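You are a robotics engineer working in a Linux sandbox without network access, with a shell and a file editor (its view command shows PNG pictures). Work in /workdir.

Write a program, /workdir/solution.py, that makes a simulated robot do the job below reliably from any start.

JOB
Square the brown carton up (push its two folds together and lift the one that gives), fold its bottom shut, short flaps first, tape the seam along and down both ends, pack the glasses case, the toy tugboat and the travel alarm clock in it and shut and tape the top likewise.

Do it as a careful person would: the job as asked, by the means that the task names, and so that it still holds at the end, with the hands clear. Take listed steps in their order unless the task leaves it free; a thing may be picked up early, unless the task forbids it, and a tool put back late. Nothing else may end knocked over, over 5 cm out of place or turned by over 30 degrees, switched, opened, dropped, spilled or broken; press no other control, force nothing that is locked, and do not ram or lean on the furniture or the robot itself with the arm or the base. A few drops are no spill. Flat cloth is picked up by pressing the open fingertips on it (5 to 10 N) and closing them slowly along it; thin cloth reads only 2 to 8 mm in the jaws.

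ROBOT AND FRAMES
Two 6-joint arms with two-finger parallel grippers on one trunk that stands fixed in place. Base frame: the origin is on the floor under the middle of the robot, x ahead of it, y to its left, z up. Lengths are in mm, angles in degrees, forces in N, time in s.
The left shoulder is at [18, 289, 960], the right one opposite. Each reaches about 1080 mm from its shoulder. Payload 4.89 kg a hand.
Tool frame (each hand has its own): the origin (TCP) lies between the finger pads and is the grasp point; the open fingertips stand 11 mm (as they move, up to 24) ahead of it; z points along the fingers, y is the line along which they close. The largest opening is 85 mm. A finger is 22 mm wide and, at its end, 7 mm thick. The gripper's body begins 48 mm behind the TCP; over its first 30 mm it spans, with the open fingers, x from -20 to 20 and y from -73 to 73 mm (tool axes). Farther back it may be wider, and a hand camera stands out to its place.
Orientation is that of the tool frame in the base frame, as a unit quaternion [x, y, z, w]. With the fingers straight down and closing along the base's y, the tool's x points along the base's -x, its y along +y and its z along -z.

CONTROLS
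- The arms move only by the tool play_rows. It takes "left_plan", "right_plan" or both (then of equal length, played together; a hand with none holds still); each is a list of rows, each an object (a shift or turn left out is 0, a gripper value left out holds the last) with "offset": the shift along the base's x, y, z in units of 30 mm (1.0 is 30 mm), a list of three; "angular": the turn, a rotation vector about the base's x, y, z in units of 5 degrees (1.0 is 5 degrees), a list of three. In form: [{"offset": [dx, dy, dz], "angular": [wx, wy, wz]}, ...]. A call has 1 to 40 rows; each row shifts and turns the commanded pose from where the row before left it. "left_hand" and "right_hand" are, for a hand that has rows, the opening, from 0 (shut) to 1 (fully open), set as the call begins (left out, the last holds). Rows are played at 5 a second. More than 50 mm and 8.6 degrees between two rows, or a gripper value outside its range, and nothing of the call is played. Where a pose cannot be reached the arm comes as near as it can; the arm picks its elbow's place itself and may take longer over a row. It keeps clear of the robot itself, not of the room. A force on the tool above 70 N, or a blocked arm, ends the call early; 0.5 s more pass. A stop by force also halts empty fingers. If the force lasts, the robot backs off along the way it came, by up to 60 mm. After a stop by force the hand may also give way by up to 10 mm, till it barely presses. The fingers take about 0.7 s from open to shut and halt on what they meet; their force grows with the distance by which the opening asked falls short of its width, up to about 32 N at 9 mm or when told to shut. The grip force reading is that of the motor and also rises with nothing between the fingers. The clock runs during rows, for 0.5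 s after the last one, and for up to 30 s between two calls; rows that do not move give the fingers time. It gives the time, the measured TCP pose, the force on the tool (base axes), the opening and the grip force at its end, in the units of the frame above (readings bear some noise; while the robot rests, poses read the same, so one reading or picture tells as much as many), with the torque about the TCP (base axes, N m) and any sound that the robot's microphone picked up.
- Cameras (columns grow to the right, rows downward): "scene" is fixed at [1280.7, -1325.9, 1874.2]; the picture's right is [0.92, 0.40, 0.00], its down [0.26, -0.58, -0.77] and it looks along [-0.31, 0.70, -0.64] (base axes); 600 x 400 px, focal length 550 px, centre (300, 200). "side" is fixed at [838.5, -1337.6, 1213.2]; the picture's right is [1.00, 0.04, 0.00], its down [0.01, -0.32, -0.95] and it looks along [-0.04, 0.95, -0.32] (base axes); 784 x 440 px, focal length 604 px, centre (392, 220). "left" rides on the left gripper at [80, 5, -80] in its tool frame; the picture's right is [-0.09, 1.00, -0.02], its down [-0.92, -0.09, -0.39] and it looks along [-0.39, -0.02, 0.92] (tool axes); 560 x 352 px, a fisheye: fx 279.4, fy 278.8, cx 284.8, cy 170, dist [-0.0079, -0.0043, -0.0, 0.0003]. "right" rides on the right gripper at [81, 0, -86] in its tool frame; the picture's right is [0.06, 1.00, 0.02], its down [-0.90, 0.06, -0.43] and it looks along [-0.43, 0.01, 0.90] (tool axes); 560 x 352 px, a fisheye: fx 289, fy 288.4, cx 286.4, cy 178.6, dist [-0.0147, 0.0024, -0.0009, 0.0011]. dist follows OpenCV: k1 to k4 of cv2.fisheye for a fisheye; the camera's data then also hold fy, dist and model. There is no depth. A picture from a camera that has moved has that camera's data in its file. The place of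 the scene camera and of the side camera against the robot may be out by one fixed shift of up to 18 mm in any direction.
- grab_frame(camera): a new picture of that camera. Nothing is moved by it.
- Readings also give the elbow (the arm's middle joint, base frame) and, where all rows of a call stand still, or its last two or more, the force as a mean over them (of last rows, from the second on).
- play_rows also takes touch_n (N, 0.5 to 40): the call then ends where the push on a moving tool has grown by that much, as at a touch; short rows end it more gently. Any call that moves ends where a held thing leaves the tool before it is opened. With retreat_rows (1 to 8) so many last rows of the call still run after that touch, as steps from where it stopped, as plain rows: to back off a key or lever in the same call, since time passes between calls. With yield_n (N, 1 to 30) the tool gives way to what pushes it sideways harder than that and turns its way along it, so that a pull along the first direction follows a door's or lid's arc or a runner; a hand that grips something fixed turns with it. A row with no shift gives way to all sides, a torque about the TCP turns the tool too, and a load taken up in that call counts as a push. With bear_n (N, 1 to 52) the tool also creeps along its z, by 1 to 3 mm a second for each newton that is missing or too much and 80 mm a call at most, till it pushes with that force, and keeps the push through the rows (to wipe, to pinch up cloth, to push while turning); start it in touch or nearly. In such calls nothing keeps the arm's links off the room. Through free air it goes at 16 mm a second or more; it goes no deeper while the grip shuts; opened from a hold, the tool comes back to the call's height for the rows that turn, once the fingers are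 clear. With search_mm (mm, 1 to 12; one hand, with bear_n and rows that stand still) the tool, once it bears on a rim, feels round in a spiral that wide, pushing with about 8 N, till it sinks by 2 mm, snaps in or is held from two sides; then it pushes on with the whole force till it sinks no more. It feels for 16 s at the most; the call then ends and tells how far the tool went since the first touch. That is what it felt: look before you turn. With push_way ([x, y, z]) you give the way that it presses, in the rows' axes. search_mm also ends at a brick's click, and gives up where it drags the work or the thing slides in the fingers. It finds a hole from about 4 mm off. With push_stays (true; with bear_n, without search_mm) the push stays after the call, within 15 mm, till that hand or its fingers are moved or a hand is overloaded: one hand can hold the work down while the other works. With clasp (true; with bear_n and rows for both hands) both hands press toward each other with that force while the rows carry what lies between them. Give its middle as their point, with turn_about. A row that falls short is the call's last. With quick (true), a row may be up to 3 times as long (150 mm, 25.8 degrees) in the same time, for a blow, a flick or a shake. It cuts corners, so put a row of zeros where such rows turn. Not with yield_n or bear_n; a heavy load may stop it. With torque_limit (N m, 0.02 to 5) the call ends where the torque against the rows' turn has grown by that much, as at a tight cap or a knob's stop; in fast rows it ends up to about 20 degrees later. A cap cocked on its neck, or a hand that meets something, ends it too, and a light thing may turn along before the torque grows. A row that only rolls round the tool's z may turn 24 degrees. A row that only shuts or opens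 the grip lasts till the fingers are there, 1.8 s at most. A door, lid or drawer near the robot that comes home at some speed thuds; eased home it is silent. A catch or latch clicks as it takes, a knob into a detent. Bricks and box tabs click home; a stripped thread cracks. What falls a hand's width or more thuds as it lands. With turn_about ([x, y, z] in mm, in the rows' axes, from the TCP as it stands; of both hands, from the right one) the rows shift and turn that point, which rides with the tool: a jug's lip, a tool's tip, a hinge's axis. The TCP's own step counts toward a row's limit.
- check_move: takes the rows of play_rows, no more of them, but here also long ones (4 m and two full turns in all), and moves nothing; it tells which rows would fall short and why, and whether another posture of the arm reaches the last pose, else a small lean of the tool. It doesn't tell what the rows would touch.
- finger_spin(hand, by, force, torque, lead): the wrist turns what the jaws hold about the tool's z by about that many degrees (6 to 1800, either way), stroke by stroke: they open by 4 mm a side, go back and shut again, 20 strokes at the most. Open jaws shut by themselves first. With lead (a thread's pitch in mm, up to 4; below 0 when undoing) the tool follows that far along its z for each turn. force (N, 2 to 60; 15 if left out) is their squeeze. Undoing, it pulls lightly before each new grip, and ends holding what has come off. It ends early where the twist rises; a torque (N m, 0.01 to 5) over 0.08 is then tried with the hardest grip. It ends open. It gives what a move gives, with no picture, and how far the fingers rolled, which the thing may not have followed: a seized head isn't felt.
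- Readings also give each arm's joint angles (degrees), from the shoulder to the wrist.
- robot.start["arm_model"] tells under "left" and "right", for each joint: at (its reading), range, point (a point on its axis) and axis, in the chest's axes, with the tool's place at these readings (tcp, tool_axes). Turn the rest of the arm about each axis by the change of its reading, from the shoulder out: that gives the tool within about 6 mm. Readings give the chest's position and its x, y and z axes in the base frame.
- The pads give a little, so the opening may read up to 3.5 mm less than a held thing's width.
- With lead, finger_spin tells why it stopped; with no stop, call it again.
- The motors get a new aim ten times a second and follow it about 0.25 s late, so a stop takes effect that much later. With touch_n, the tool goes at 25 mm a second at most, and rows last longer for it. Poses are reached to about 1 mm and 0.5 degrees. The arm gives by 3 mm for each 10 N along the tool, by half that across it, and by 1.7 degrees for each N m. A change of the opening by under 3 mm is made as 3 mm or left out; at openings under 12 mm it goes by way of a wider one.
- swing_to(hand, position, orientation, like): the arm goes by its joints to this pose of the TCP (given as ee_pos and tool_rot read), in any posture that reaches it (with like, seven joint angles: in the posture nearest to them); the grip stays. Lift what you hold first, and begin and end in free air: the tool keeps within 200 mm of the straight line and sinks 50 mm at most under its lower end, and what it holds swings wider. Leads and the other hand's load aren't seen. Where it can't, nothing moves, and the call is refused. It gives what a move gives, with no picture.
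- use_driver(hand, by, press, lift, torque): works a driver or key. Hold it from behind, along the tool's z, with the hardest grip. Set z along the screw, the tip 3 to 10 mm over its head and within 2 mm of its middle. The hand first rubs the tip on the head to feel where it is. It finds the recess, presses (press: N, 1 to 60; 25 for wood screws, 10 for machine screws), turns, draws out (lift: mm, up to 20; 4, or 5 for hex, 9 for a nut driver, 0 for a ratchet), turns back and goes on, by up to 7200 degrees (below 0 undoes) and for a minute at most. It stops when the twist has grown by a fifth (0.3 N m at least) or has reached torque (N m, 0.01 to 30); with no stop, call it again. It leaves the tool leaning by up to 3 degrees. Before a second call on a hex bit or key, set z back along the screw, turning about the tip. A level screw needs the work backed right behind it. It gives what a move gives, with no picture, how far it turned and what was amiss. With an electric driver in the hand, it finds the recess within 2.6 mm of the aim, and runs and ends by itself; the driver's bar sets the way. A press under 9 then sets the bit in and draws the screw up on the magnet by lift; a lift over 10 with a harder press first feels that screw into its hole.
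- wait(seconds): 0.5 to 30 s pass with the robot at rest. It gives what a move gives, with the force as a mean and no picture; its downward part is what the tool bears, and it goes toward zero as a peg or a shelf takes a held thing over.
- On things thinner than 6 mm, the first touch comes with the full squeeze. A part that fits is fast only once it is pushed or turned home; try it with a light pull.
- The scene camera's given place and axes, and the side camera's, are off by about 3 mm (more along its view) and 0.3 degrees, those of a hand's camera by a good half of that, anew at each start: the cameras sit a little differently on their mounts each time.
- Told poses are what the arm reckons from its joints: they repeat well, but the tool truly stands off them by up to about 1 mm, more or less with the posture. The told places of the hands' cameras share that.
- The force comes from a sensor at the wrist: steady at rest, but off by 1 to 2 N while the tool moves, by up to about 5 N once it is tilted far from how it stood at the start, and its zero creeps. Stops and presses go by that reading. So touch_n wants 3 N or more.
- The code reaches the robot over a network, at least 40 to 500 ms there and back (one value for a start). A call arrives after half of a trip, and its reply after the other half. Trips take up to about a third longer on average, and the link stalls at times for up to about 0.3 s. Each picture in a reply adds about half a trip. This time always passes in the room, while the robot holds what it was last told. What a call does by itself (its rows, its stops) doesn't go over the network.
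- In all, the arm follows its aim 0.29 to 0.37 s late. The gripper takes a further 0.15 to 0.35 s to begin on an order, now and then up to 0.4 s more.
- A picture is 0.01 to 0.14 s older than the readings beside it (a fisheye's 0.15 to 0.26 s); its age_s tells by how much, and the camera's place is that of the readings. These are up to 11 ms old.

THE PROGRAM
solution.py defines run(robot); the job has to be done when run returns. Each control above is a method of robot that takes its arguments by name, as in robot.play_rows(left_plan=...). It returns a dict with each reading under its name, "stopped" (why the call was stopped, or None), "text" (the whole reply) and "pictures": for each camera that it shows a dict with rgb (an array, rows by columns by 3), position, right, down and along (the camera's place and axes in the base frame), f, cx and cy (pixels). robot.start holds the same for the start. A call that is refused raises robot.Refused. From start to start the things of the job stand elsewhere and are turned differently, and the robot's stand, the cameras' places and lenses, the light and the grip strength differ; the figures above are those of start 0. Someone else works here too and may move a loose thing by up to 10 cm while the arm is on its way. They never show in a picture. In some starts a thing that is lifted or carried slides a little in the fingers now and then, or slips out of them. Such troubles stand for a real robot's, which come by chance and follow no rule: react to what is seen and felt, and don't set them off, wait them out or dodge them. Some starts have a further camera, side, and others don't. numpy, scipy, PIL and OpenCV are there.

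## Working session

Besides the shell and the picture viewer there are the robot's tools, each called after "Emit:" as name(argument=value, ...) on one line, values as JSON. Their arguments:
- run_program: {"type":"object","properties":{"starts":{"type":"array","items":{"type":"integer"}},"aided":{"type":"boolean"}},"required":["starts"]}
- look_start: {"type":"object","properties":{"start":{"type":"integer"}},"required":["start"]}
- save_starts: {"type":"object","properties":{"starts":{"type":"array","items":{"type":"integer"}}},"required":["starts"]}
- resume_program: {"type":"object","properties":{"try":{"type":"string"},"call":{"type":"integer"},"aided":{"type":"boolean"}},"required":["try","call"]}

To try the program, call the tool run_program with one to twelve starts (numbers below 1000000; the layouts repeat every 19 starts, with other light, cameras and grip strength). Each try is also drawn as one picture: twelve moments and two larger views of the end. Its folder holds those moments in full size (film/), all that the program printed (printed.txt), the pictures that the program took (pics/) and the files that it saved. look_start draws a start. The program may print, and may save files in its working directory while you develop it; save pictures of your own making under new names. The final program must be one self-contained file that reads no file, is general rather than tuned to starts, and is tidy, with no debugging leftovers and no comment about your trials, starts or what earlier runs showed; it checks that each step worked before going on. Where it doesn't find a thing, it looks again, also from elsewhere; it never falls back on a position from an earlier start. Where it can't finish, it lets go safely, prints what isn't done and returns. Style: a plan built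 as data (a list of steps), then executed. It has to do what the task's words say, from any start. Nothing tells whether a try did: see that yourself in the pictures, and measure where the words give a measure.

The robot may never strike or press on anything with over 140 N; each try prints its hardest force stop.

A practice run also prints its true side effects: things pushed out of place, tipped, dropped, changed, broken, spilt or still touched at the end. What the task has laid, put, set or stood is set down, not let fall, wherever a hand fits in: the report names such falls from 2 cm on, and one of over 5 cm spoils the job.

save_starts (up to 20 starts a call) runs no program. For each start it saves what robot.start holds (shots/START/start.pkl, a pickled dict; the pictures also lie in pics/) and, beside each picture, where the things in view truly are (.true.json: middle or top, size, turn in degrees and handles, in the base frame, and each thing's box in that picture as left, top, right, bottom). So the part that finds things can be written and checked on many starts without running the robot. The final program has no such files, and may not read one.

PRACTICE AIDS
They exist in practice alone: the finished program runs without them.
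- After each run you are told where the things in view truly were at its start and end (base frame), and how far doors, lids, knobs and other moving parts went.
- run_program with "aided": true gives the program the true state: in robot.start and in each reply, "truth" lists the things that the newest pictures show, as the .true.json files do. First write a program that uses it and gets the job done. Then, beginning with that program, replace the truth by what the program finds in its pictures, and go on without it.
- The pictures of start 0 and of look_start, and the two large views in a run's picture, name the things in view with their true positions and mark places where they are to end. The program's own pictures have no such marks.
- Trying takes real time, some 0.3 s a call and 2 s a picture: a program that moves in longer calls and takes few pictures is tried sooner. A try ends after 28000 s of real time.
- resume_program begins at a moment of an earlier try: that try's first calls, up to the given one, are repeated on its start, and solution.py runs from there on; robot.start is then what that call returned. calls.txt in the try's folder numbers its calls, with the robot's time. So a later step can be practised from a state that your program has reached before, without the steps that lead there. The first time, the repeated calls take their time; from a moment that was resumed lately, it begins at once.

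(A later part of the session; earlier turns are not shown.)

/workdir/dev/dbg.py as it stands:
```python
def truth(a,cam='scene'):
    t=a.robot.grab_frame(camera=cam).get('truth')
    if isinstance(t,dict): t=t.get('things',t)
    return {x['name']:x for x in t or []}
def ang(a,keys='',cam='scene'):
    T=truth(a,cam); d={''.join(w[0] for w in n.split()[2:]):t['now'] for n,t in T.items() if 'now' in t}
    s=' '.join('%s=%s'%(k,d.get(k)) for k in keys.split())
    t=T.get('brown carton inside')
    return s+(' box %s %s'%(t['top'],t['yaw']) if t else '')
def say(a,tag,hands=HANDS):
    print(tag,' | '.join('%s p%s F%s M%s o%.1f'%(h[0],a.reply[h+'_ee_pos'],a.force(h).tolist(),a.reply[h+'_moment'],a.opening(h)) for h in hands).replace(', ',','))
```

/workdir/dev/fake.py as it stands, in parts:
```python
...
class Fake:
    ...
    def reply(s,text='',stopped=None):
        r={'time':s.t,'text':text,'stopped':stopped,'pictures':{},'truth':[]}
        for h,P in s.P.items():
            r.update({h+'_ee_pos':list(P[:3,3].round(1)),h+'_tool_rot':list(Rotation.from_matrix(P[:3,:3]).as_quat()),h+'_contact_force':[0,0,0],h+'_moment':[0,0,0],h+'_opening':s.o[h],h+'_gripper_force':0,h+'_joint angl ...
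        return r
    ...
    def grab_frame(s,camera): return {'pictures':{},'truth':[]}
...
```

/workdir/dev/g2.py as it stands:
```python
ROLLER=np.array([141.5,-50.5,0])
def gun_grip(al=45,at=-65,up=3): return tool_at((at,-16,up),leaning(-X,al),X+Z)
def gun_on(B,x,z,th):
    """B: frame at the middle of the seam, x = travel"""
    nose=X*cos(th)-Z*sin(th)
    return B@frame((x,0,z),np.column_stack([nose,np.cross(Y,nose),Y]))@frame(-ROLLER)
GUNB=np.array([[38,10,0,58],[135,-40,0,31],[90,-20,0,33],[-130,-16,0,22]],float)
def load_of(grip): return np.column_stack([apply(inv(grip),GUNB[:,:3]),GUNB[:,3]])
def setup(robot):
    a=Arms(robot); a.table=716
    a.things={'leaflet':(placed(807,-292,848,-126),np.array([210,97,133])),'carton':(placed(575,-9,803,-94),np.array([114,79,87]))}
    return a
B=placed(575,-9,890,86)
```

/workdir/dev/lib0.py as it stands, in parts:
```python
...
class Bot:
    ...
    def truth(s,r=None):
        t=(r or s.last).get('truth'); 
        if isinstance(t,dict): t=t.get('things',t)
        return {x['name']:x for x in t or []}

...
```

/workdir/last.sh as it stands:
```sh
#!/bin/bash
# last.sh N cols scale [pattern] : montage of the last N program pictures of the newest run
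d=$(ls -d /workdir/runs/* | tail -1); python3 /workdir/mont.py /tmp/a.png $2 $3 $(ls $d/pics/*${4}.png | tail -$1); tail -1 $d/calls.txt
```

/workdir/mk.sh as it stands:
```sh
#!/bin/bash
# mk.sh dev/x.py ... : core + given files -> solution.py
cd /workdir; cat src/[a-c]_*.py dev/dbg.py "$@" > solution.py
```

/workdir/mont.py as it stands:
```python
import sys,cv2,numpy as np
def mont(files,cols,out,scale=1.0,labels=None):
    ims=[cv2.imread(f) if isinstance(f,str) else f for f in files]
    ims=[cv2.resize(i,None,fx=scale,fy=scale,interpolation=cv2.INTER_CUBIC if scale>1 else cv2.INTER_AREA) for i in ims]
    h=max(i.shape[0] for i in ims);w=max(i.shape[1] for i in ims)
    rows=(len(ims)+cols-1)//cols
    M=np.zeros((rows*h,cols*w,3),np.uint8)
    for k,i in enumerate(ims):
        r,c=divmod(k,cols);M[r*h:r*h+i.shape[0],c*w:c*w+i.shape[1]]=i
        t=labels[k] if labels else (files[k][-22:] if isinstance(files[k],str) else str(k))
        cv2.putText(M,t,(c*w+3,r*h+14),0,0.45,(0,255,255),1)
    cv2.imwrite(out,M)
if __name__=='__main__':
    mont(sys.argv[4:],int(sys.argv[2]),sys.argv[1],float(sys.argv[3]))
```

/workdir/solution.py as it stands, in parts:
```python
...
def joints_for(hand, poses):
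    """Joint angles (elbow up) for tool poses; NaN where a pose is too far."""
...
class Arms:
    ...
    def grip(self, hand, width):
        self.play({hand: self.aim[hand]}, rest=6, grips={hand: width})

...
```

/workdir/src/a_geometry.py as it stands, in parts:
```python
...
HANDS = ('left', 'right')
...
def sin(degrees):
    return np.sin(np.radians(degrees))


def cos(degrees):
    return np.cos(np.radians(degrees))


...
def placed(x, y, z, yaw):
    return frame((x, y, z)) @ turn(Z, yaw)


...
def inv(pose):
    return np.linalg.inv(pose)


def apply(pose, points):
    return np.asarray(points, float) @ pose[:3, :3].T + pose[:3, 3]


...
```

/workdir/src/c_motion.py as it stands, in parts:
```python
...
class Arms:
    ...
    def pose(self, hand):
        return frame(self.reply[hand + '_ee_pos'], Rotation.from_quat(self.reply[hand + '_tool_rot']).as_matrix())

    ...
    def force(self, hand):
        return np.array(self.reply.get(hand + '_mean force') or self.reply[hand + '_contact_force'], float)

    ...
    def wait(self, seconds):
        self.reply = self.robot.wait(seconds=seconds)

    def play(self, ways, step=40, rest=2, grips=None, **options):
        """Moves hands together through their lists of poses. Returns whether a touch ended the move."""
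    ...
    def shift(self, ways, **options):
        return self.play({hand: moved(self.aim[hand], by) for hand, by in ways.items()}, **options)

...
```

View /tmp/a.png

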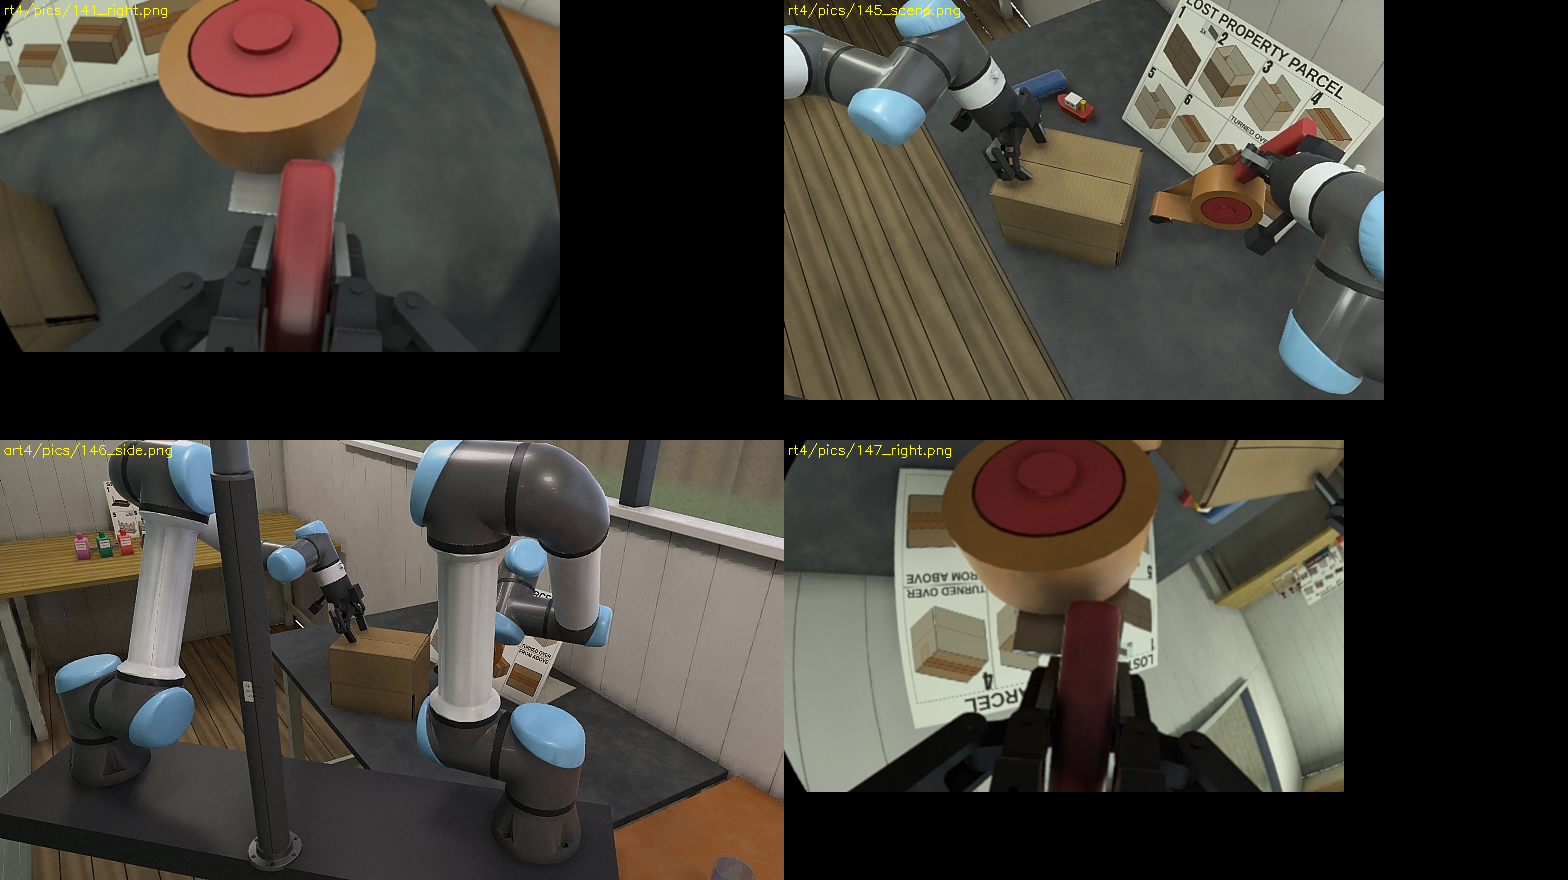

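```bash
cd /workdir
cat > dev/e13.py <<'E'
B=placed(575,-9,890,86)
def run(robot):
    a=setup(robot); R='right'; grip=gun_grip(); a.wait(0.5)
    print('expected',gun_on(B,-160,-45,65)[:3,3].round())
    F0={h:a.force(h) for h in HANDS}
    def rep(tag):
        p=apply(inv(B)@a.pose(R)@inv(grip),ROLLER)
        print(tag,'roller',p.round(1),'F',(B[:3,:3].T@(a.force(R)-F0[R])).round(1),'L',(B[:3,:3].T@(a.force('left')-F0['left'])).round(1),a.reply.get('sound',''))
    for x in(-132,-128,-126,-125,-124,-123,-122):
        a.play({R:gun_on(B,x,-50,65)@grip},step=6,rest=3); rep(x)
    robot.grab_frame(camera='scene')
    for z in(-45,-35,-25,-12,-2):
        a.play({R:gun_on(B,-122,z,65)@grip},step=4,rest=3); rep(z)
    robot.grab_frame(camera='scene')
    for k in(30,60,90):
        a.play({R:gun_on(B,-112-10*cos(k),-1+10*sin(k),65+k/6)@grip},step=4,rest=3); rep(k)
    for x in(-95,-75,-55,-35):
        a.play({R:gun_on(B,x,9,80)@grip},step=5,rest=3); rep(x)
    print(ang(a,'bbf fbf')); print(gun_on(B,-35,9,80)[:3,3].round(),[t for n,t in truth(a,'side').items() if 'tape' in n]); print(a.reply['text'][-600:])
E
./mk.sh dev/g2.py dev/e13.py
```

```text
(no output)
```

Emit:
resume_program(try="029_start4", call=118, aided=true)

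```text
start 4: the program ran to its end; ended at 255 s after 25 calls; force stops 0; side effects: lp carton back bottom is still touched; lp carton front bottom is still touched; lp gun is still touched; picture: runs/030_start4/film.png
truly, at the start (base frame, mm): brown carton middle [577.0, -6.0, 718.0], turned -94.0 degrees; glasses case middle [895.0, 138.0, 732.0], turned -50.0 degrees; brown carton inside top [535.0, -3.0, 794.0], turned -94.0 degrees; toy tugboat middle [861.0, 45.0, 738.0], turned 64.0 degrees; travel alarm clock middle [800.0, 132.0, 743.0], turned -133.0 degrees; leaflet middle [807.0, -292.0, 848.0], turned -126.0 degrees; brown carton back top flap middle [652.0, -161.0, 727.0], turned to 0.0 degrees (shut 90.0, open 0.0); brown carton back wall middle [566.0, -155.0, 727.0], turned to 178.0 degrees (shut 90.0, open 0.0); brown carton back bottom flap middle [480.0, -149.0, 727.0], turned to 0.0 degrees (shut 90.0, open 0.0); brown carton front top flap middle [663.0, -12.0, 718.0], turned to 0.0 degrees (shut 90.0, open 0.0); red tape gun middle [358.0, -361.0, 745.0], turned -52.0 degrees; brown carton left top flap middle [661.0, 23.0, 724.0], turned to 0.0 degrees (shut 90.0, open 0.0); brown carton left wall middle [579.0, 29.0, 724.0], turned to 2.0 degrees (shut 90.0, open 0.0); brown carton front bottom flap middle [490.0, 0.0, 718.0], turned to 0.0 degrees (shut 90.0, open 0.0)
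truly, at the end (base frame, mm): brown carton middle [498.0, -4.0, 840.0], turned -94.0 degrees; glasses case middle [895.0, 138.0, 732.0], turned -50.0 degrees; brown carton inside top [575.0, -9.0, 882.0], turned -94.0 degrees; toy tugboat middle [861.0, 45.0, 738.0], turned 64.0 degrees; travel alarm clock middle [800.0, 132.0, 743.0], turned -133.0 degrees; brown carton left bottom flap middle [580.0, 65.0, 884.0], turned to 90.0 degrees (shut 90.0, open 0.0); brown carton back bottom flap middle [614.0, -11.0, 888.0], turned to 90.3 degrees (shut 90.0, open 0.0); brown carton front bottom flap middle [537.0, -6.0, 888.0], turned to 90.3 degrees (shut 90.0, open 0.0); brown carton left wall middle [583.0, 103.0, 840.0], turned to 89.8 degrees (shut 90.0, open 0.0); red tape gun middle [567.0, -118.0, 1030.0], turned 86.0 degrees; brown carton back wall middle [652.0, -14.0, 840.0], turned to 90.2 degrees (shut 90.0, open 0.0); brown carton right bottom flap middle [570.0, -82.0, 884.0], turned to 90.0 degrees (shut 90.0, open 0.0); brown carton left top flap middle [583.0, 103.0, 757.0], turned to 0.0 degrees (shut 90.0, open 0.0); brown carton front top flap middle [499.0, -4.0, 753.0], turned to 0.8 degrees (shut 90.0, open 0.0); brown carton right wall middle [568.0, -120.0, 840.0], turned to 89.8 degrees (shut 90.0, open 0.0); brown carton right top flap middle [568.0, -120.0, 757.0], turned to -0.0 degrees (shut 90.0, open 0.0)
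truly, parts that move: brown carton back top flap turns from 90 (shut) to 0 (open) degrees: 0 at the start, 0 to 1 on the way, 1 at the end; brown carton back wall turns from 90 (shut) to 0 (open) degrees: 178 at the start, 90.2 to 178 on the way, 90.2 at the end; brown carton back bottom flap turns from 90 (shut) to 0 (open) degrees: 0 at the start, 0 to 90.3 on the way, 90.3 at the end; brown carton front top flap turns from 90 (shut) to 0 (open) degrees: 0 at the start, 0 to 1.3 on the way, 0.8 at the end; brown carton left top flap turns from 90 (shut) to 0 (open) degrees: 0 at the start, 0 to 0 on the way, 0 at the end; brown carton left wall turns from 90 (shut) to 0 (open) degrees: 2 at the start, 2 to 89.8 on the way, 89.8 at the end; brown carton front bottom flap turns from 90 (shut) to 0 (open) degrees: 0 at the start, 0 to 90.3 on the way, 90.3 at the end; brown carton left bottom flap turns from 90 (shut) to 0 (open) degrees: 89.1 at the start, 89.1 to 90 on the way, 90 at the end
expected [ 556. -274.  952.]
-132 roller [-132.4   -0.3  -50.7] F [-0.4 -0.1  0.3] L [ 0.  0. -0.] 
-128 roller [-128.1   -0.4  -50.5] F [-0.2 -0.3  0.1] L [ 0.1 -0.  -0.1] 
-126 roller [-125.8   -1.1  -50.1] F [-0.1 -0.3 -0. ] L [ 0.1  0.  -0.1] 
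-125 roller [-125.2   -0.9  -50. ] F [-0.4 -0.3  0. ] L [ 0.1 -0.  -0.1] 
-124 roller [-125.2   -0.9  -51.4] F [-1.1 -0.4  0.1] L [ 0.2 -0.  -0.1] 
-123 roller [-125.1   -0.7  -51.5] F [-2.4 -0.4  0.1] L [ 0.2  0.  -0.1] 
-122 roller [-125.    -1.7  -52.1] F [-2.9 -0.3  0.1] L [ 0.3 -0.  -0.1] 
-45 roller [-124.5   -0.9  -47.6] F [-3.  -0.4 -0.6] L [ 0.4 -0.  -0.1] 
-35 roller [-124.6   -0.8  -36.6] F [-2.6  0.1 -0.6] L [ 0.5 -0.  -0.1] 
-25 roller [-124.7   -0.3  -26.7] F [-2.6 -0.2 -0.3] L [ 0.5 -0.1 -0.1] 
-12 roller [-124.6   -0.5  -14.1] F [-2.4 -0.1 -0.5] L [ 0.6 -0.1 -0.2] 
-2 roller [-124.5   -0.7   -4.3] F [-2.6 -0.1 -0.4] L [ 0.6 -0.2 -0.1] 
30 roller [-121.    -0.3    3.3] F [-2.6 -0.8  1.4] L [ 0.4 -0.3 -0.2] 
60 roller [-115.5    0.5    7.3] F [-0.7 -1.1  0.2] L [ 0.5 -0.1 -0.2] 
90 roller [-113.6   -1.6    8.9] F [-3.3 -1.   1.8] L [ 0.7 -0.2 -0.2] 
-95 roller [-109.3   -2.5   10.9] F [-12.6  -0.8  12.1] L [ 2.4 -0.6 -0.7] 
-75 roller [-71.5  -0.9  12.6] F [-1.3 -1.   7.3] L [ 2.  -0.  -0.5] 
-55 roller [-51.4  -0.4  12.1] F [-1.5 -1.2  6.6] L [ 1.9 -0.  -0.4] 
-35 roller [-31.5  -0.6  12.1] F [-1.6 -1.   7. ] L [ 1.9 -0.1 -0.5] 
bbf=90.3 fbf=90.3 box [575.0, -9.0, 882.0] -94.0
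[ 567. -118. 1030.] [{'name': 'red tape gun', 'centre': [567.0, -118.0, 1030.0], 'size': [307.0, 125.0, 58.0], 'yaw': 86.0, 'tilt': 90, 'foot_top_z': [867.0, 1193.0], 'handles': [[567.0, -119.0, 1125.0]]}]
220.0, 374.0, 1351.2]
right_ee_pos: [564.6, -113.4, 1098.2]
right_tool_rot: [0.067, 0.917, 0.076, 0.386]
right_contact_force: [-4.9, -3.7, 3.1]
right_mean force: [-4.79, -3.58, 3.24]
right_moment: [0.67, -0.37, 0.24]
right_opening: 22.0
right_gripper_force: 36.8
right_joint angles: [22.9, 0.4, 0.0, 118.7, 164.3, 101.4, 26.5]
right_elbow: [60.1, -412.0, 1384.9]
right joints allow a turn about the tool's z of: [140.0, -200.0]
chest position: [-0.3, 0.0, 960.1]
chest axes: [[1.0, 0.0, 0.0003], [0.0, 1.0, 0.0001], [-0.0003, -0.0001, 1.0]]
heard: rip
hardest press of base, trunk or arm so far: 47 N
```

```bash
cd /workdir && ./last.sh 4 2 1.0
```

```text
143 254.6 s grab_frame
```

View /tmp/a.png

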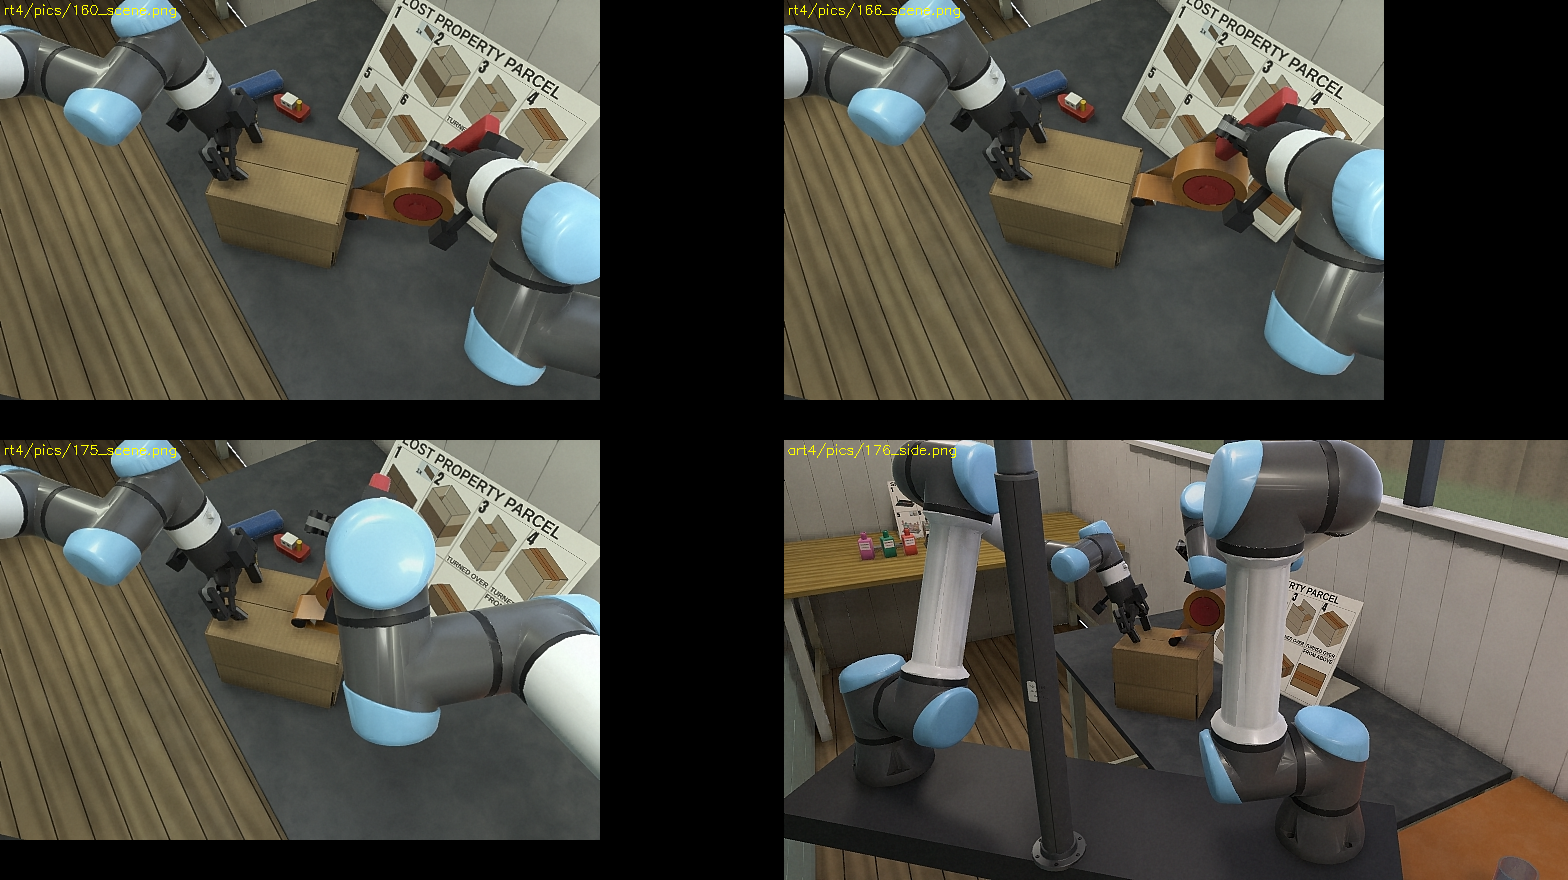

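```bash
cd /workdir && cat > crop.py <<'E'
import sys,cv2,numpy as np
# crop.py scale file x0 y0 x1 y1 [file x0 ...] -> /tmp/a.png
s=float(sys.argv[1]); a=sys.argv[2:]; I=[]
for k in range(0,len(a),5):
    im=cv2.imread(a[k]); x0,y0,x1,y1=map(int,a[k+1:k+5]); I.append(cv2.resize(im[y0:y1,x0:x1],None,fx=s,fy=s,interpolation=cv2.INTER_CUBIC))
h=max(i.shape[0] for i in I); cv2.imwrite('/tmp/a.png',np.hstack([np.pad(i,((0,h-i.shape[0]),(0,4),(0,0))) for i in I]))
E
P=runs/030_start4/pics; python3 crop.py 4 $P/166_scene.png 300 140 420 270 $P/175_scene.png 250 130 370 270 $P/176_side.png 320 170 440 290
```

```text
(no output)
```

View /tmp/a.png

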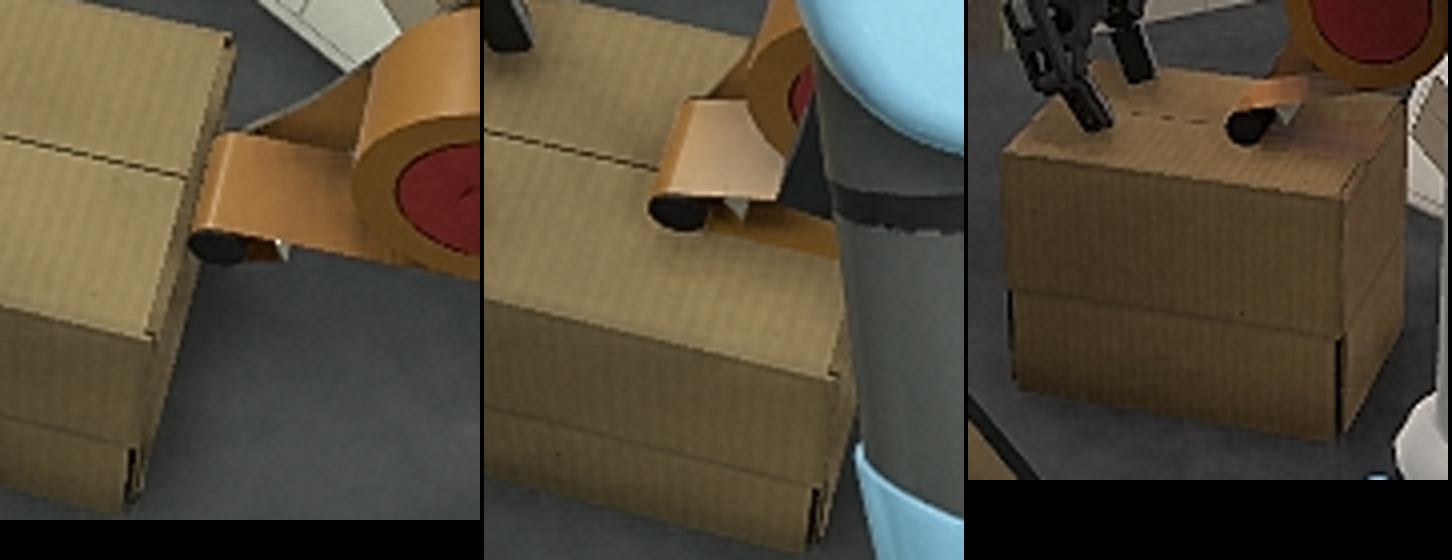

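```bash
cd /workdir && cat > dev/e13.py <<'E'
B=placed(575,-9,890,86)
def run(robot):
    a=setup(robot); R='right'; grip=gun_grip(); a.wait(0.5); print(a.reply['text'][-80:])
    F0={h:a.force(h) for h in HANDS}
    def rep(tag):
        p=apply(inv(B)@a.pose(R)@inv(grip),ROLLER)
        print(tag,'roller',p.round(1),'F',(B[:3,:3].T@(a.force(R)-F0[R])).round(1),re.findall('heard.*',a.reply['text']))
    for x in(-128,-122,-120,-118,-116):
        a.play({R:gun_on(B,x,-60,65)@grip},step=6,rest=3); rep(x)
    for z in(-55,-45,-35,-25,-12,-4):
        a.play({R:gun_on(B,-116,z,65)@grip},step=4,rest=3); rep(z)
    robot.grab_frame(camera='scene')
    for x,z in((-118,3),(-116,9),(-110,11)):
        a.play({R:gun_on(B,x,z,70)@grip},step=4,rest=3); rep((x,z))
    for x,z in((-95,10),(-75,11),(-55,12),(-35,14)):
        a.play({R:gun_on(B,x,z,80)@grip},step=5,rest=3); rep(x)
    robot.grab_frame(camera='scene');robot.grab_frame(camera='side')
    a.play({R:gun_on(B,-35,10,80)@grip},step=5,rest=3); rep('down')
    for k in range(3):
        a.shift({'left':Z*8},step=2,rest=4); rep('holder up'); print(ang(a,'bbf fbf'))
    print(a.reply['text'][-80:]); print([k for k in a.reply])
E
./mk.sh dev/g2.py dev/e13.py; grep -n "47 N" -r runs/0*/*.txt | head
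```

```text
runs/015_start4/printed.txt:26:hardest press of base, trunk or arm so far: 47 N
runs/030_start4/printed.txt:37:hardest press of base, trunk or arm so far: 47 N
```

Emit:
resume_program(try="029_start4", call=118, aided=true)

```text
start 4: the program ran to its end; ended at 264 s after 31 calls; force stops 0; side effects: lp gun is still touched; picture: runs/031_start4/film.png
truly, at the start (base frame, mm): brown carton middle [577.0, -6.0, 718.0], turned -94.0 degrees; glasses case middle [895.0, 138.0, 732.0], turned -50.0 degrees; brown carton inside top [535.0, -3.0, 794.0], turned -94.0 degrees; toy tugboat middle [861.0, 45.0, 738.0], turned 64.0 degrees; travel alarm clock middle [800.0, 132.0, 743.0], turned -133.0 degrees; leaflet middle [807.0, -292.0, 848.0], turned -126.0 degrees; brown carton back top flap middle [652.0, -161.0, 727.0], turned to 0.0 degrees (shut 90.0, open 0.0); brown carton back wall middle [566.0, -155.0, 727.0], turned to 178.0 degrees (shut 90.0, open 0.0); brown carton back bottom flap middle [480.0, -149.0, 727.0], turned to 0.0 degrees (shut 90.0, open 0.0); brown carton front top flap middle [663.0, -12.0, 718.0], turned to 0.0 degrees (shut 90.0, open 0.0); red tape gun middle [358.0, -361.0, 745.0], turned -52.0 degrees; brown carton left top flap middle [661.0, 23.0, 724.0], turned to 0.0 degrees (shut 90.0, open 0.0); brown carton left wall middle [579.0, 29.0, 724.0], turned to 2.0 degrees (shut 90.0, open 0.0); brown carton front bottom flap middle [490.0, 0.0, 718.0], turned to 0.0 degrees (shut 90.0, open 0.0)
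truly, at the end (base frame, mm): brown carton middle [498.0, -4.0, 840.0], turned -94.0 degrees; glasses case middle [895.0, 138.0, 732.0], turned -50.0 degrees; brown carton inside top [575.0, -9.0, 882.0], turned -94.0 degrees; toy tugboat middle [861.0, 45.0, 738.0], turned 64.0 degrees; travel alarm clock middle [800.0, 132.0, 743.0], turned -133.0 degrees; brown carton left bottom flap middle [580.0, 64.0, 884.0], turned to 90.0 degrees (shut 90.0, open 0.0); brown carton back bottom flap middle [613.0, -12.0, 888.0], turned to 90.3 degrees (shut 90.0, open 0.0); brown carton front bottom flap middle [536.0, -6.0, 888.0], turned to 90.3 degrees (shut 90.0, open 0.0); red tape gun middle [568.0, -118.0, 1030.0], turned 86.0 degrees; brown carton left wall middle [582.0, 103.0, 840.0], turned to 89.8 degrees (shut 90.0, open 0.0); brown carton back wall middle [652.0, -14.0, 840.0], turned to 90.2 degrees (shut 90.0, open 0.0); brown carton right bottom flap middle [570.0, -83.0, 884.0], turned to 90.0 degrees (shut 90.0, open 0.0); brown carton left top flap middle [582.0, 103.0, 757.0], turned to 0.0 degrees (shut 90.0, open 0.0); brown carton right wall middle [567.0, -121.0, 840.0], turned to 89.8 degrees (shut 90.0, open 0.0); brown carton front top flap middle [499.0, -4.0, 753.0], turned to 0.9 degrees (shut 90.0, open 0.0); brown carton right top flap middle [567.0, -121.0, 757.0], turned to -0.0 degrees (shut 90.0, open 0.0)
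truly, parts that move: brown carton back top flap turns from 90 (shut) to 0 (open) degrees: 0 at the start, 0 to 0 on the way, 0 at the end; brown carton back wall turns from 90 (shut) to 0 (open) degrees: 178 at the start, 90.2 to 178 on the way, 90.2 at the end; brown carton back bottom flap turns from 90 (shut) to 0 (open) degrees: 0 at the start, 0 to 90.3 on the way, 90.3 at the end; brown carton front top flap turns from 90 (shut) to 0 (open) degrees: 0 at the start, 0 to 0.9 on the way, 0.9 at the end; brown carton left top flap turns from 90 (shut) to 0 (open) degrees: 0 at the start, 0 to 0 on the way, 0 at the end; brown carton left wall turns from 90 (shut) to 0 (open) degrees: 2 at the start, 2 to 89.8 on the way, 89.8 at the end; brown carton front bottom flap turns from 90 (shut) to 0 (open) degrees: 0 at the start, 0 to 90.3 on the way, 90.3 at the end; brown carton left bottom flap turns from 90 (shut) to 0 (open) degrees: 90 at the start, 90 to 90 on the way, 90 at the end
0001], [-0.0002, -0.0001, 1.0]]
hardest press of base, trunk or arm so far: 47 N
-128 roller [-128.1   -0.8  -60.5] F [-0.3 -0.5  0.5] []
-122 roller [-125.    -1.8  -61.6] F [-2.8 -0.3  0.2] []
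-120 roller [-124.1   -1.4  -62.3] F [-3.9 -0.1  0.3] []
-118 roller [-123.8   -0.9  -62.8] F [-4.6 -0.2  0.4] []
-116 roller [-123.4   -0.9  -63.7] F [-5.8 -0.3  0.3] []
-55 roller [-123.2   -1.   -59.7] F [-5.2 -0.6 -0.8] []
-45 roller [-122.8   -1.1  -50.1] F [-5.1 -0.1 -0.9] []
-35 roller [-123.    -0.9  -39.4] F [-5.  -0.5 -0.9] ['heard: rip']
-25 roller [-122.9   -0.6  -30.8] F [-5.3 -0.  -0.6] ['heard: rip']
-12 roller [-122.7   -0.8  -16.7] F [-5.  -0.3 -0.8] ['heard: rip']
-4 roller [-122.9   -0.7   -8.6] F [-4.4 -0.1 -0.7] []
(-118, 3) roller [-121.6   -1.1    1.4] F [-3.7 -0.6  1.1] []
(-116, 9) roller [-115.    -0.8    8.9] F [-0.2 -0.5 -0.4] []
(-110, 11) roller [-112.    -1.7   10.6] F [-2.9 -0.5  2.3] ['heard: rip']
-95 roller [-91.8  -1.   12. ] F [-1.1 -1.2  5.7] []
-75 roller [-72.2  -1.   11.9] F [-0.6 -1.2  3.5] ['heard: rip, rip']
-55 roller [-53.7  -1.6  12.1] F [-0.3 -1.2  0.5] []
-35 roller [-34.1  -1.6  13.6] F [-0.6 -0.9 -0.1] []
down roller [-32.3  -2.   11.8] F [-0.6 -1.2  4.8] ['heard: rip']
holder up roller [-32.   -1.3  11.8] F [-0.7 -1.1  6.6] []
bbf=90.3 fbf=90.3 box [575.0, -9.0, 882.0] -94.0
holder up roller [-31.9  -2.   11.8] F [-0.1 -1.  -0.1] []
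bbf=90.3 fbf=90.3 box [575.0, -9.0, 882.0] -94.0
holder up roller [-31.6  -2.   11.9] F [-0.1 -1.  -0.1] []
bbf=90.3 fbf=90.3 box [575.0, -9.0, 882.0] -94.0
 1.0, 0.0], [0.0001, 0.0, 1.0]]
hardest press of base, trunk or arm so far: 47 N
['stopped', 'text', 'time', 'left_ee_pos', 'left_tool_rot', 'left_contact_force', 'left_mean force', 'left_moment', 'left_opening', 'left_gripper_force', 'left_joint angles', 'left_elbow', 'right_ee_pos', 'right_tool_rot', 'right_contact_force', 'right_mean force', 'right_moment', 'right_opening', 'right_gripper_force', 'right_joint angles', 'right_elbow', "left joints allow a turn about the tool's z of", 'chest position', 'chest axes', 'hardest press of base, trunk or arm so far', 'truth', 'pictures']
```

```bash
cd /workdir && P=$(ls -d runs/* | tail -1)/pics; F=($(ls $P/*.png | tail -6)); python3 crop.py 3.5 ${F[0]} 300 140 420 270 ${F[2]} 320 170 440 290 ${F[5]} 200 120 370 270
```

```text
(no output)
```

View /tmp/a.png

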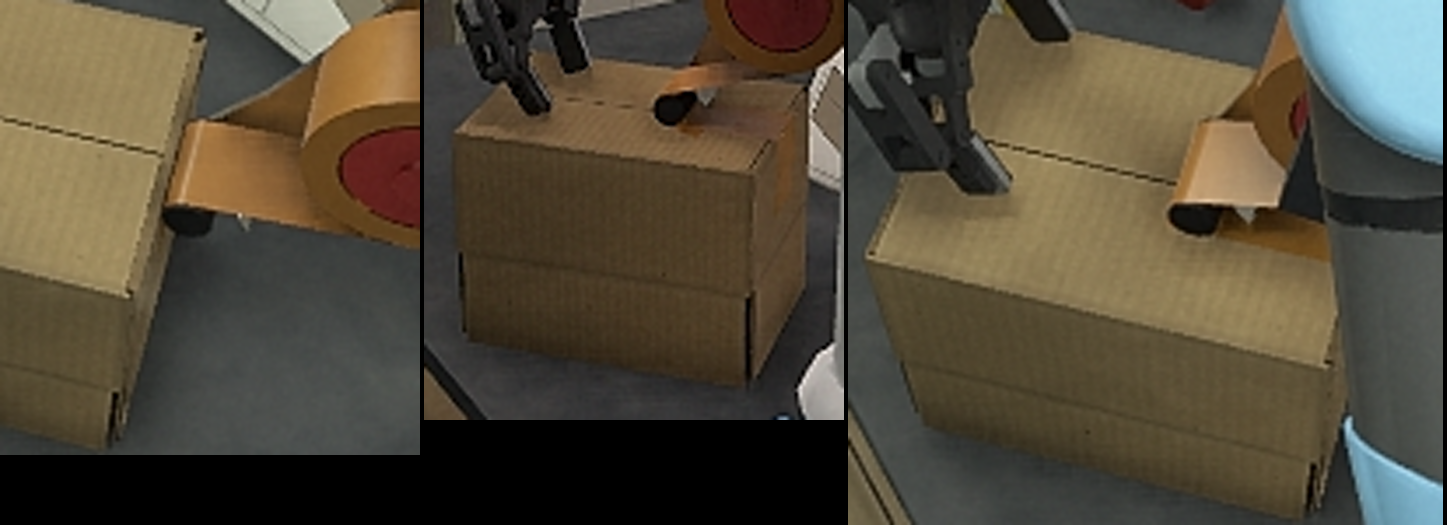

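```bash
cd /workdir
sed -n '118,140p' runs/031_start4/calls.txt | tr '\n' ';'
cat > dev/e14.py <<'E'
B=placed(575,-9,890,86)
def run(robot):
    a=setup(robot); R='right'; grip=gun_grip(); a.wait(0.5)
    F0={h:a.force(h) for h in HANDS}
    def rep(tag):
        P=inv(B)@a.pose(R)@inv(grip); p=apply(P,ROLLER)
        print(tag,'roller',p.round(1),'blade',apply(P,(130.5,-24,0)).round(1),'F',(B[:3,:3].T@(a.force(R)-F0[R])).round(1),re.findall('heard.*',a.reply['text']))
    a.play({R:[gun_on(B,x,z,th)@grip for x,z,th in((-128,-60,65),(-114,-60,65),(-114,-4,65),(-116,3,68),(-114,8,70),(-108,10,70),(-70,9,65))]},step=5,rest=3); rep('top')
    for th in(55,48,44,40,36,32,28):
        a.play({R:gun_on(B,-70,9,th)@grip},step=5,rest=3); rep(th)
    robot.grab_frame(camera='scene')
    a.play({R:gun_on(B,-65,30,28)@grip},step=5,rest=3); rep('up')
    a.play({R:gun_on(B,-65,70,40)@grip},step=5,rest=3); rep('up')
    robot.grab_frame(camera='scene');robot.grab_frame(camera='side')
E
./mk.sh dev/g2.py dev/e14.py; python3 - <<'E'
exec(open('/workdir/solution.py').read())
for th in(28,120,130,135,140,145,150):
    x,z=(-70,9) if th<50 else (120,-60)
    q=joints_for('right',gun_on(B,x,z,th)@gun_grip()); print(th,q.round())
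E
```

```text
118 215.4 s grab_frame;119 216.6 s wait;120 217.7 s wait;121 220.1 s play_rows;122 221.8 s play_rows;123 223.3 s play_rows;124 224.8 s play_rows;125 226.3 s play_rows;126 228.0 s play_rows;127 229.8 s play_rows;128 231.7 s play_rows;129 233.6 s play_rows;130 235.7 s play_rows;131 237.4 s play_rows;132 237.5 s grab_frame;133 240.0 s play_rows;134 241.7 s play_rows;135 243.4 s play_rows;136 246.8 s play_rows;137 249.1 s play_rows;138 251.4 s play_rows;139 253.7 s play_rows;140 253.8 s grab_frame;28 [-25.  22. 149. 224.  34.  37.]
120 [ 53.  45.  60. 113. 142.  40.]
130 [ 55.  54.  45.  96. 147.  44.]
135 [ 56.  60.  36.  86. 150.  46.]
140 [ 57.  67.  23.  74. 152.  49.]
145 [ 58.  nan  nan  nan 154.  52.]
150 [ 58.  nan  nan  nan 156.  55.]
```

Emit:
resume_program(try="029_start4", call=118, aided=true)

```text
start 4: the program ran to its end; ended at 248 s after 15 calls; force stops 0; side effects: lp carton back bottom is still touched; lp carton front bottom is still touched; lp gun is still touched; picture: runs/032_start4/film.png
truly, at the start (base frame, mm): brown carton middle [577.0, -6.0, 718.0], turned -94.0 degrees; glasses case middle [895.0, 138.0, 732.0], turned -50.0 degrees; brown carton inside top [535.0, -3.0, 794.0], turned -94.0 degrees; toy tugboat middle [861.0, 45.0, 738.0], turned 64.0 degrees; travel alarm clock middle [800.0, 132.0, 743.0], turned -133.0 degrees; leaflet middle [807.0, -292.0, 848.0], turned -126.0 degrees; brown carton back top flap middle [652.0, -161.0, 727.0], turned to 0.0 degrees (shut 90.0, open 0.0); brown carton back wall middle [566.0, -155.0, 727.0], turned to 178.0 degrees (shut 90.0, open 0.0); brown carton back bottom flap middle [480.0, -149.0, 727.0], turned to 0.0 degrees (shut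 90.0, open 0.0); brown carton front top flap middle [663.0, -12.0, 718.0], turned to 0.0 degrees (shut 90.0, open 0.0); red tape gun middle [358.0, -361.0, 745.0], turned -52.0 degrees; brown carton left top flap middle [661.0, 23.0, 724.0], turned to 0.0 degrees (shut 90.0, open 0.0); brown carton left wall middle [579.0, 29.0, 724.0], turned to 2.0 degrees (shut 90.0, open 0.0); brown carton front bottom flap middle [490.0, 0.0, 718.0], turned to 0.0 degrees (shut 90.0, open 0.0)
truly, at the end (base frame, mm): brown carton middle [499.0, 24.0, 840.0], turned -95.0 degrees; glasses case middle [895.0, 138.0, 732.0], turned -50.0 degrees; brown carton inside top [575.0, 16.0, 882.0], turned -95.0 degrees; toy tugboat middle [861.0, 45.0, 738.0], turned 64.0 degrees; travel alarm clock middle [800.0, 132.0, 743.0], turned -133.0 degrees; brown carton left bottom flap middle [583.0, 90.0, 884.0], turned to 90.0 degrees (shut 90.0, open 0.0); brown carton back bottom flap middle [614.0, 14.0, 888.0], turned to 90.3 degrees (shut 90.0, open 0.0); brown carton front bottom flap middle [537.0, 20.0, 888.0], turned to 90.3 degrees (shut 90.0, open 0.0); red tape gun middle [562.0, -214.0, 1012.0], turned 87.0 degrees; brown carton left wall middle [586.0, 128.0, 840.0], turned to 90.3 degrees (shut 90.0, open 0.0); brown carton back wall middle [652.0, 10.0, 840.0], turned to 89.7 degrees (shut 90.0, open 0.0); brown carton right bottom flap middle [568.0, -57.0, 884.0], turned to 90.0 degrees (shut 90.0, open 0.0); brown carton left top flap middle [586.0, 128.0, 757.0], turned to 0.0 degrees (shut 90.0, open 0.0); brown carton right wall middle [565.0, -95.0, 840.0], turned to 90.3 degrees (shut 90.0, open 0.0); brown carton front top flap middle [499.0, 24.0, 753.0], turned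 to 0.3 degrees (shut 90.0, open 0.0); brown carton right top flap middle [565.0, -95.0, 757.0], turned to -0.0 degrees (shut 90.0, open 0.0)
truly, parts that move: brown carton back top flap turns from 90 (shut) to 0 (open) degrees: 0 at the start, 0 to 0 on the way, 0 at the end; brown carton back wall turns from 90 (shut) to 0 (open) degrees: 178 at the start, 89.7 to 178 on the way, 89.7 at the end; brown carton back bottom flap turns from 90 (shut) to 0 (open) degrees: 0 at the start, 0 to 90.3 on the way, 90.3 at the end; brown carton front top flap turns from 90 (shut) to 0 (open) degrees: 0 at the start, 0 to 0.9 on the way, 0.3 at the end; brown carton left top flap turns from 90 (shut) to 0 (open) degrees: 0 at the start, 0 to 0 on the way, 0 at the end; brown carton left wall turns from 90 (shut) to 0 (open) degrees: 2 at the start, 2 to 90.3 on the way, 90.3 at the end; brown carton front bottom flap turns from 90 (shut) to 0 (open) degrees: 0 at the start, 0 to 90.3 on the way, 90.3 at the end; brown carton left bottom flap turns from 90 (shut) to 0 (open) degrees: 90 at the start, 90 to 90.2 on the way, 90 at the end
top roller [-92.3 -10.8  18.2] blade [-120.9  -10.1   19. ] F [-27.5  -1.7  32.7] ['heard: rip, rip']
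55 roller [-68.4  -0.7  10.5] blade [-96.3  -0.7   4.2] F [0.4 0.7 1.6] []
48 roller [-67.8  -1.1  10.6] blade [-94.8  -1.3   0.9] F [0.  1.2 3.2] []
44 roller [-68.4  -0.4  10.4] blade [-94.7  -0.5  -1.1] F [0.3 1.7 2.7] []
40 roller [-68.1  -0.6  10.5] blade [-93.5  -0.7  -2.8] F [-0.   1.7  2.7] []
36 roller [-67.8  -0.7  10.7] blade [-92.2  -0.8  -4.4] F [0.5 2.  2.9] []
32 roller [-68.1  -1.2  10.5] blade [-91.4  -1.2  -6.2] F [0.1 2.4 3.3] []
28 roller [-69.   -0.1  10.8] blade [-91.   -0.3  -7.5] F [0.3 2.2 3.2] []
up roller [-64.   -0.6  28.6] blade [-86.3  -0.7  10.5] F [-0.1  2.6  0.6] []
up roller [-62.6  -1.6  71.1] blade [-88.1  -1.6  57.8] F [-0.1  1.6  0.3] []
```

```bash
cd /workdir && P=$(ls -d runs/* | tail -1)/pics; F=($(ls $P/*.png | tail -3)); python3 crop.py 3.5 ${F[0]} 270 120 420 270 ${F[1]} 270 120 420 270 ${F[2]} 320 150 440 290
```

```text
(no output)
```

View /tmp/a.png

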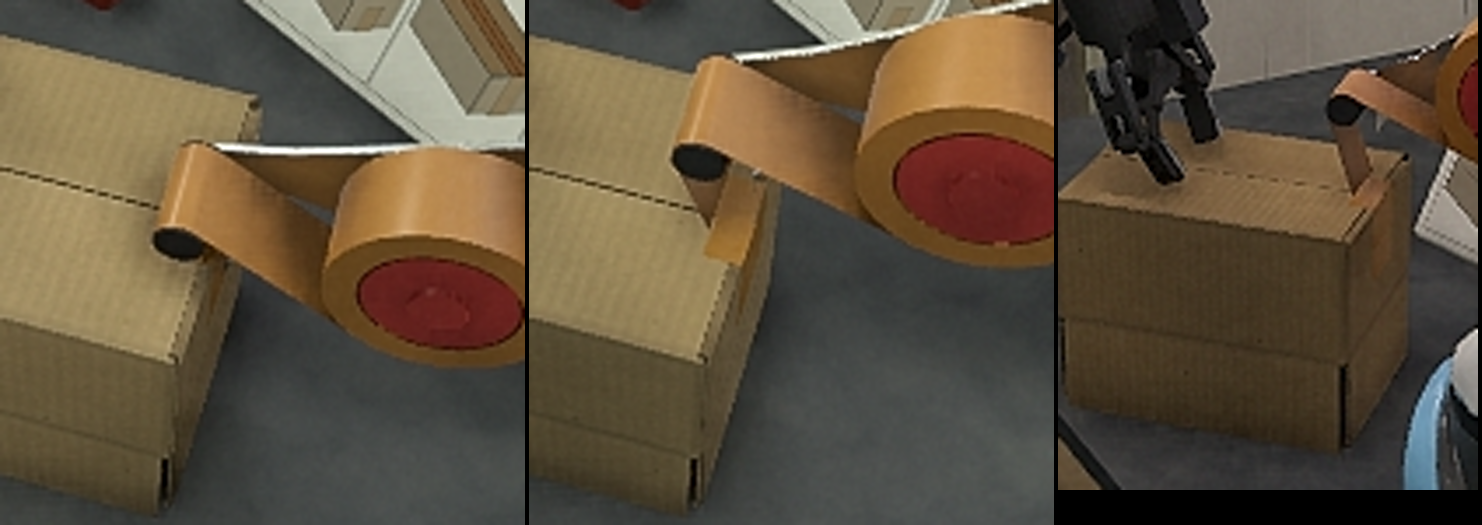

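```bash
cd /workdir && python3 - <<'E'
s=open('dev/e14.py').read()
s=s.replace("(-114,-60,65),(-114,-4,65),(-116,3,68),(-114,8,70),(-108,10,70),(-70,9,65))]","(-114,-60,65),(-117,-30,75),(-120,-4,85),(-126,4,88),(-122,12,90),(-114,15,95),(-104,15,100),(-104,9,100),(-70,9,100),(-70,10,60))]")
open('dev/e14.py','w').write(s)
E
./mk.sh dev/g2.py dev/e14.py
```

```text
(no output)
```

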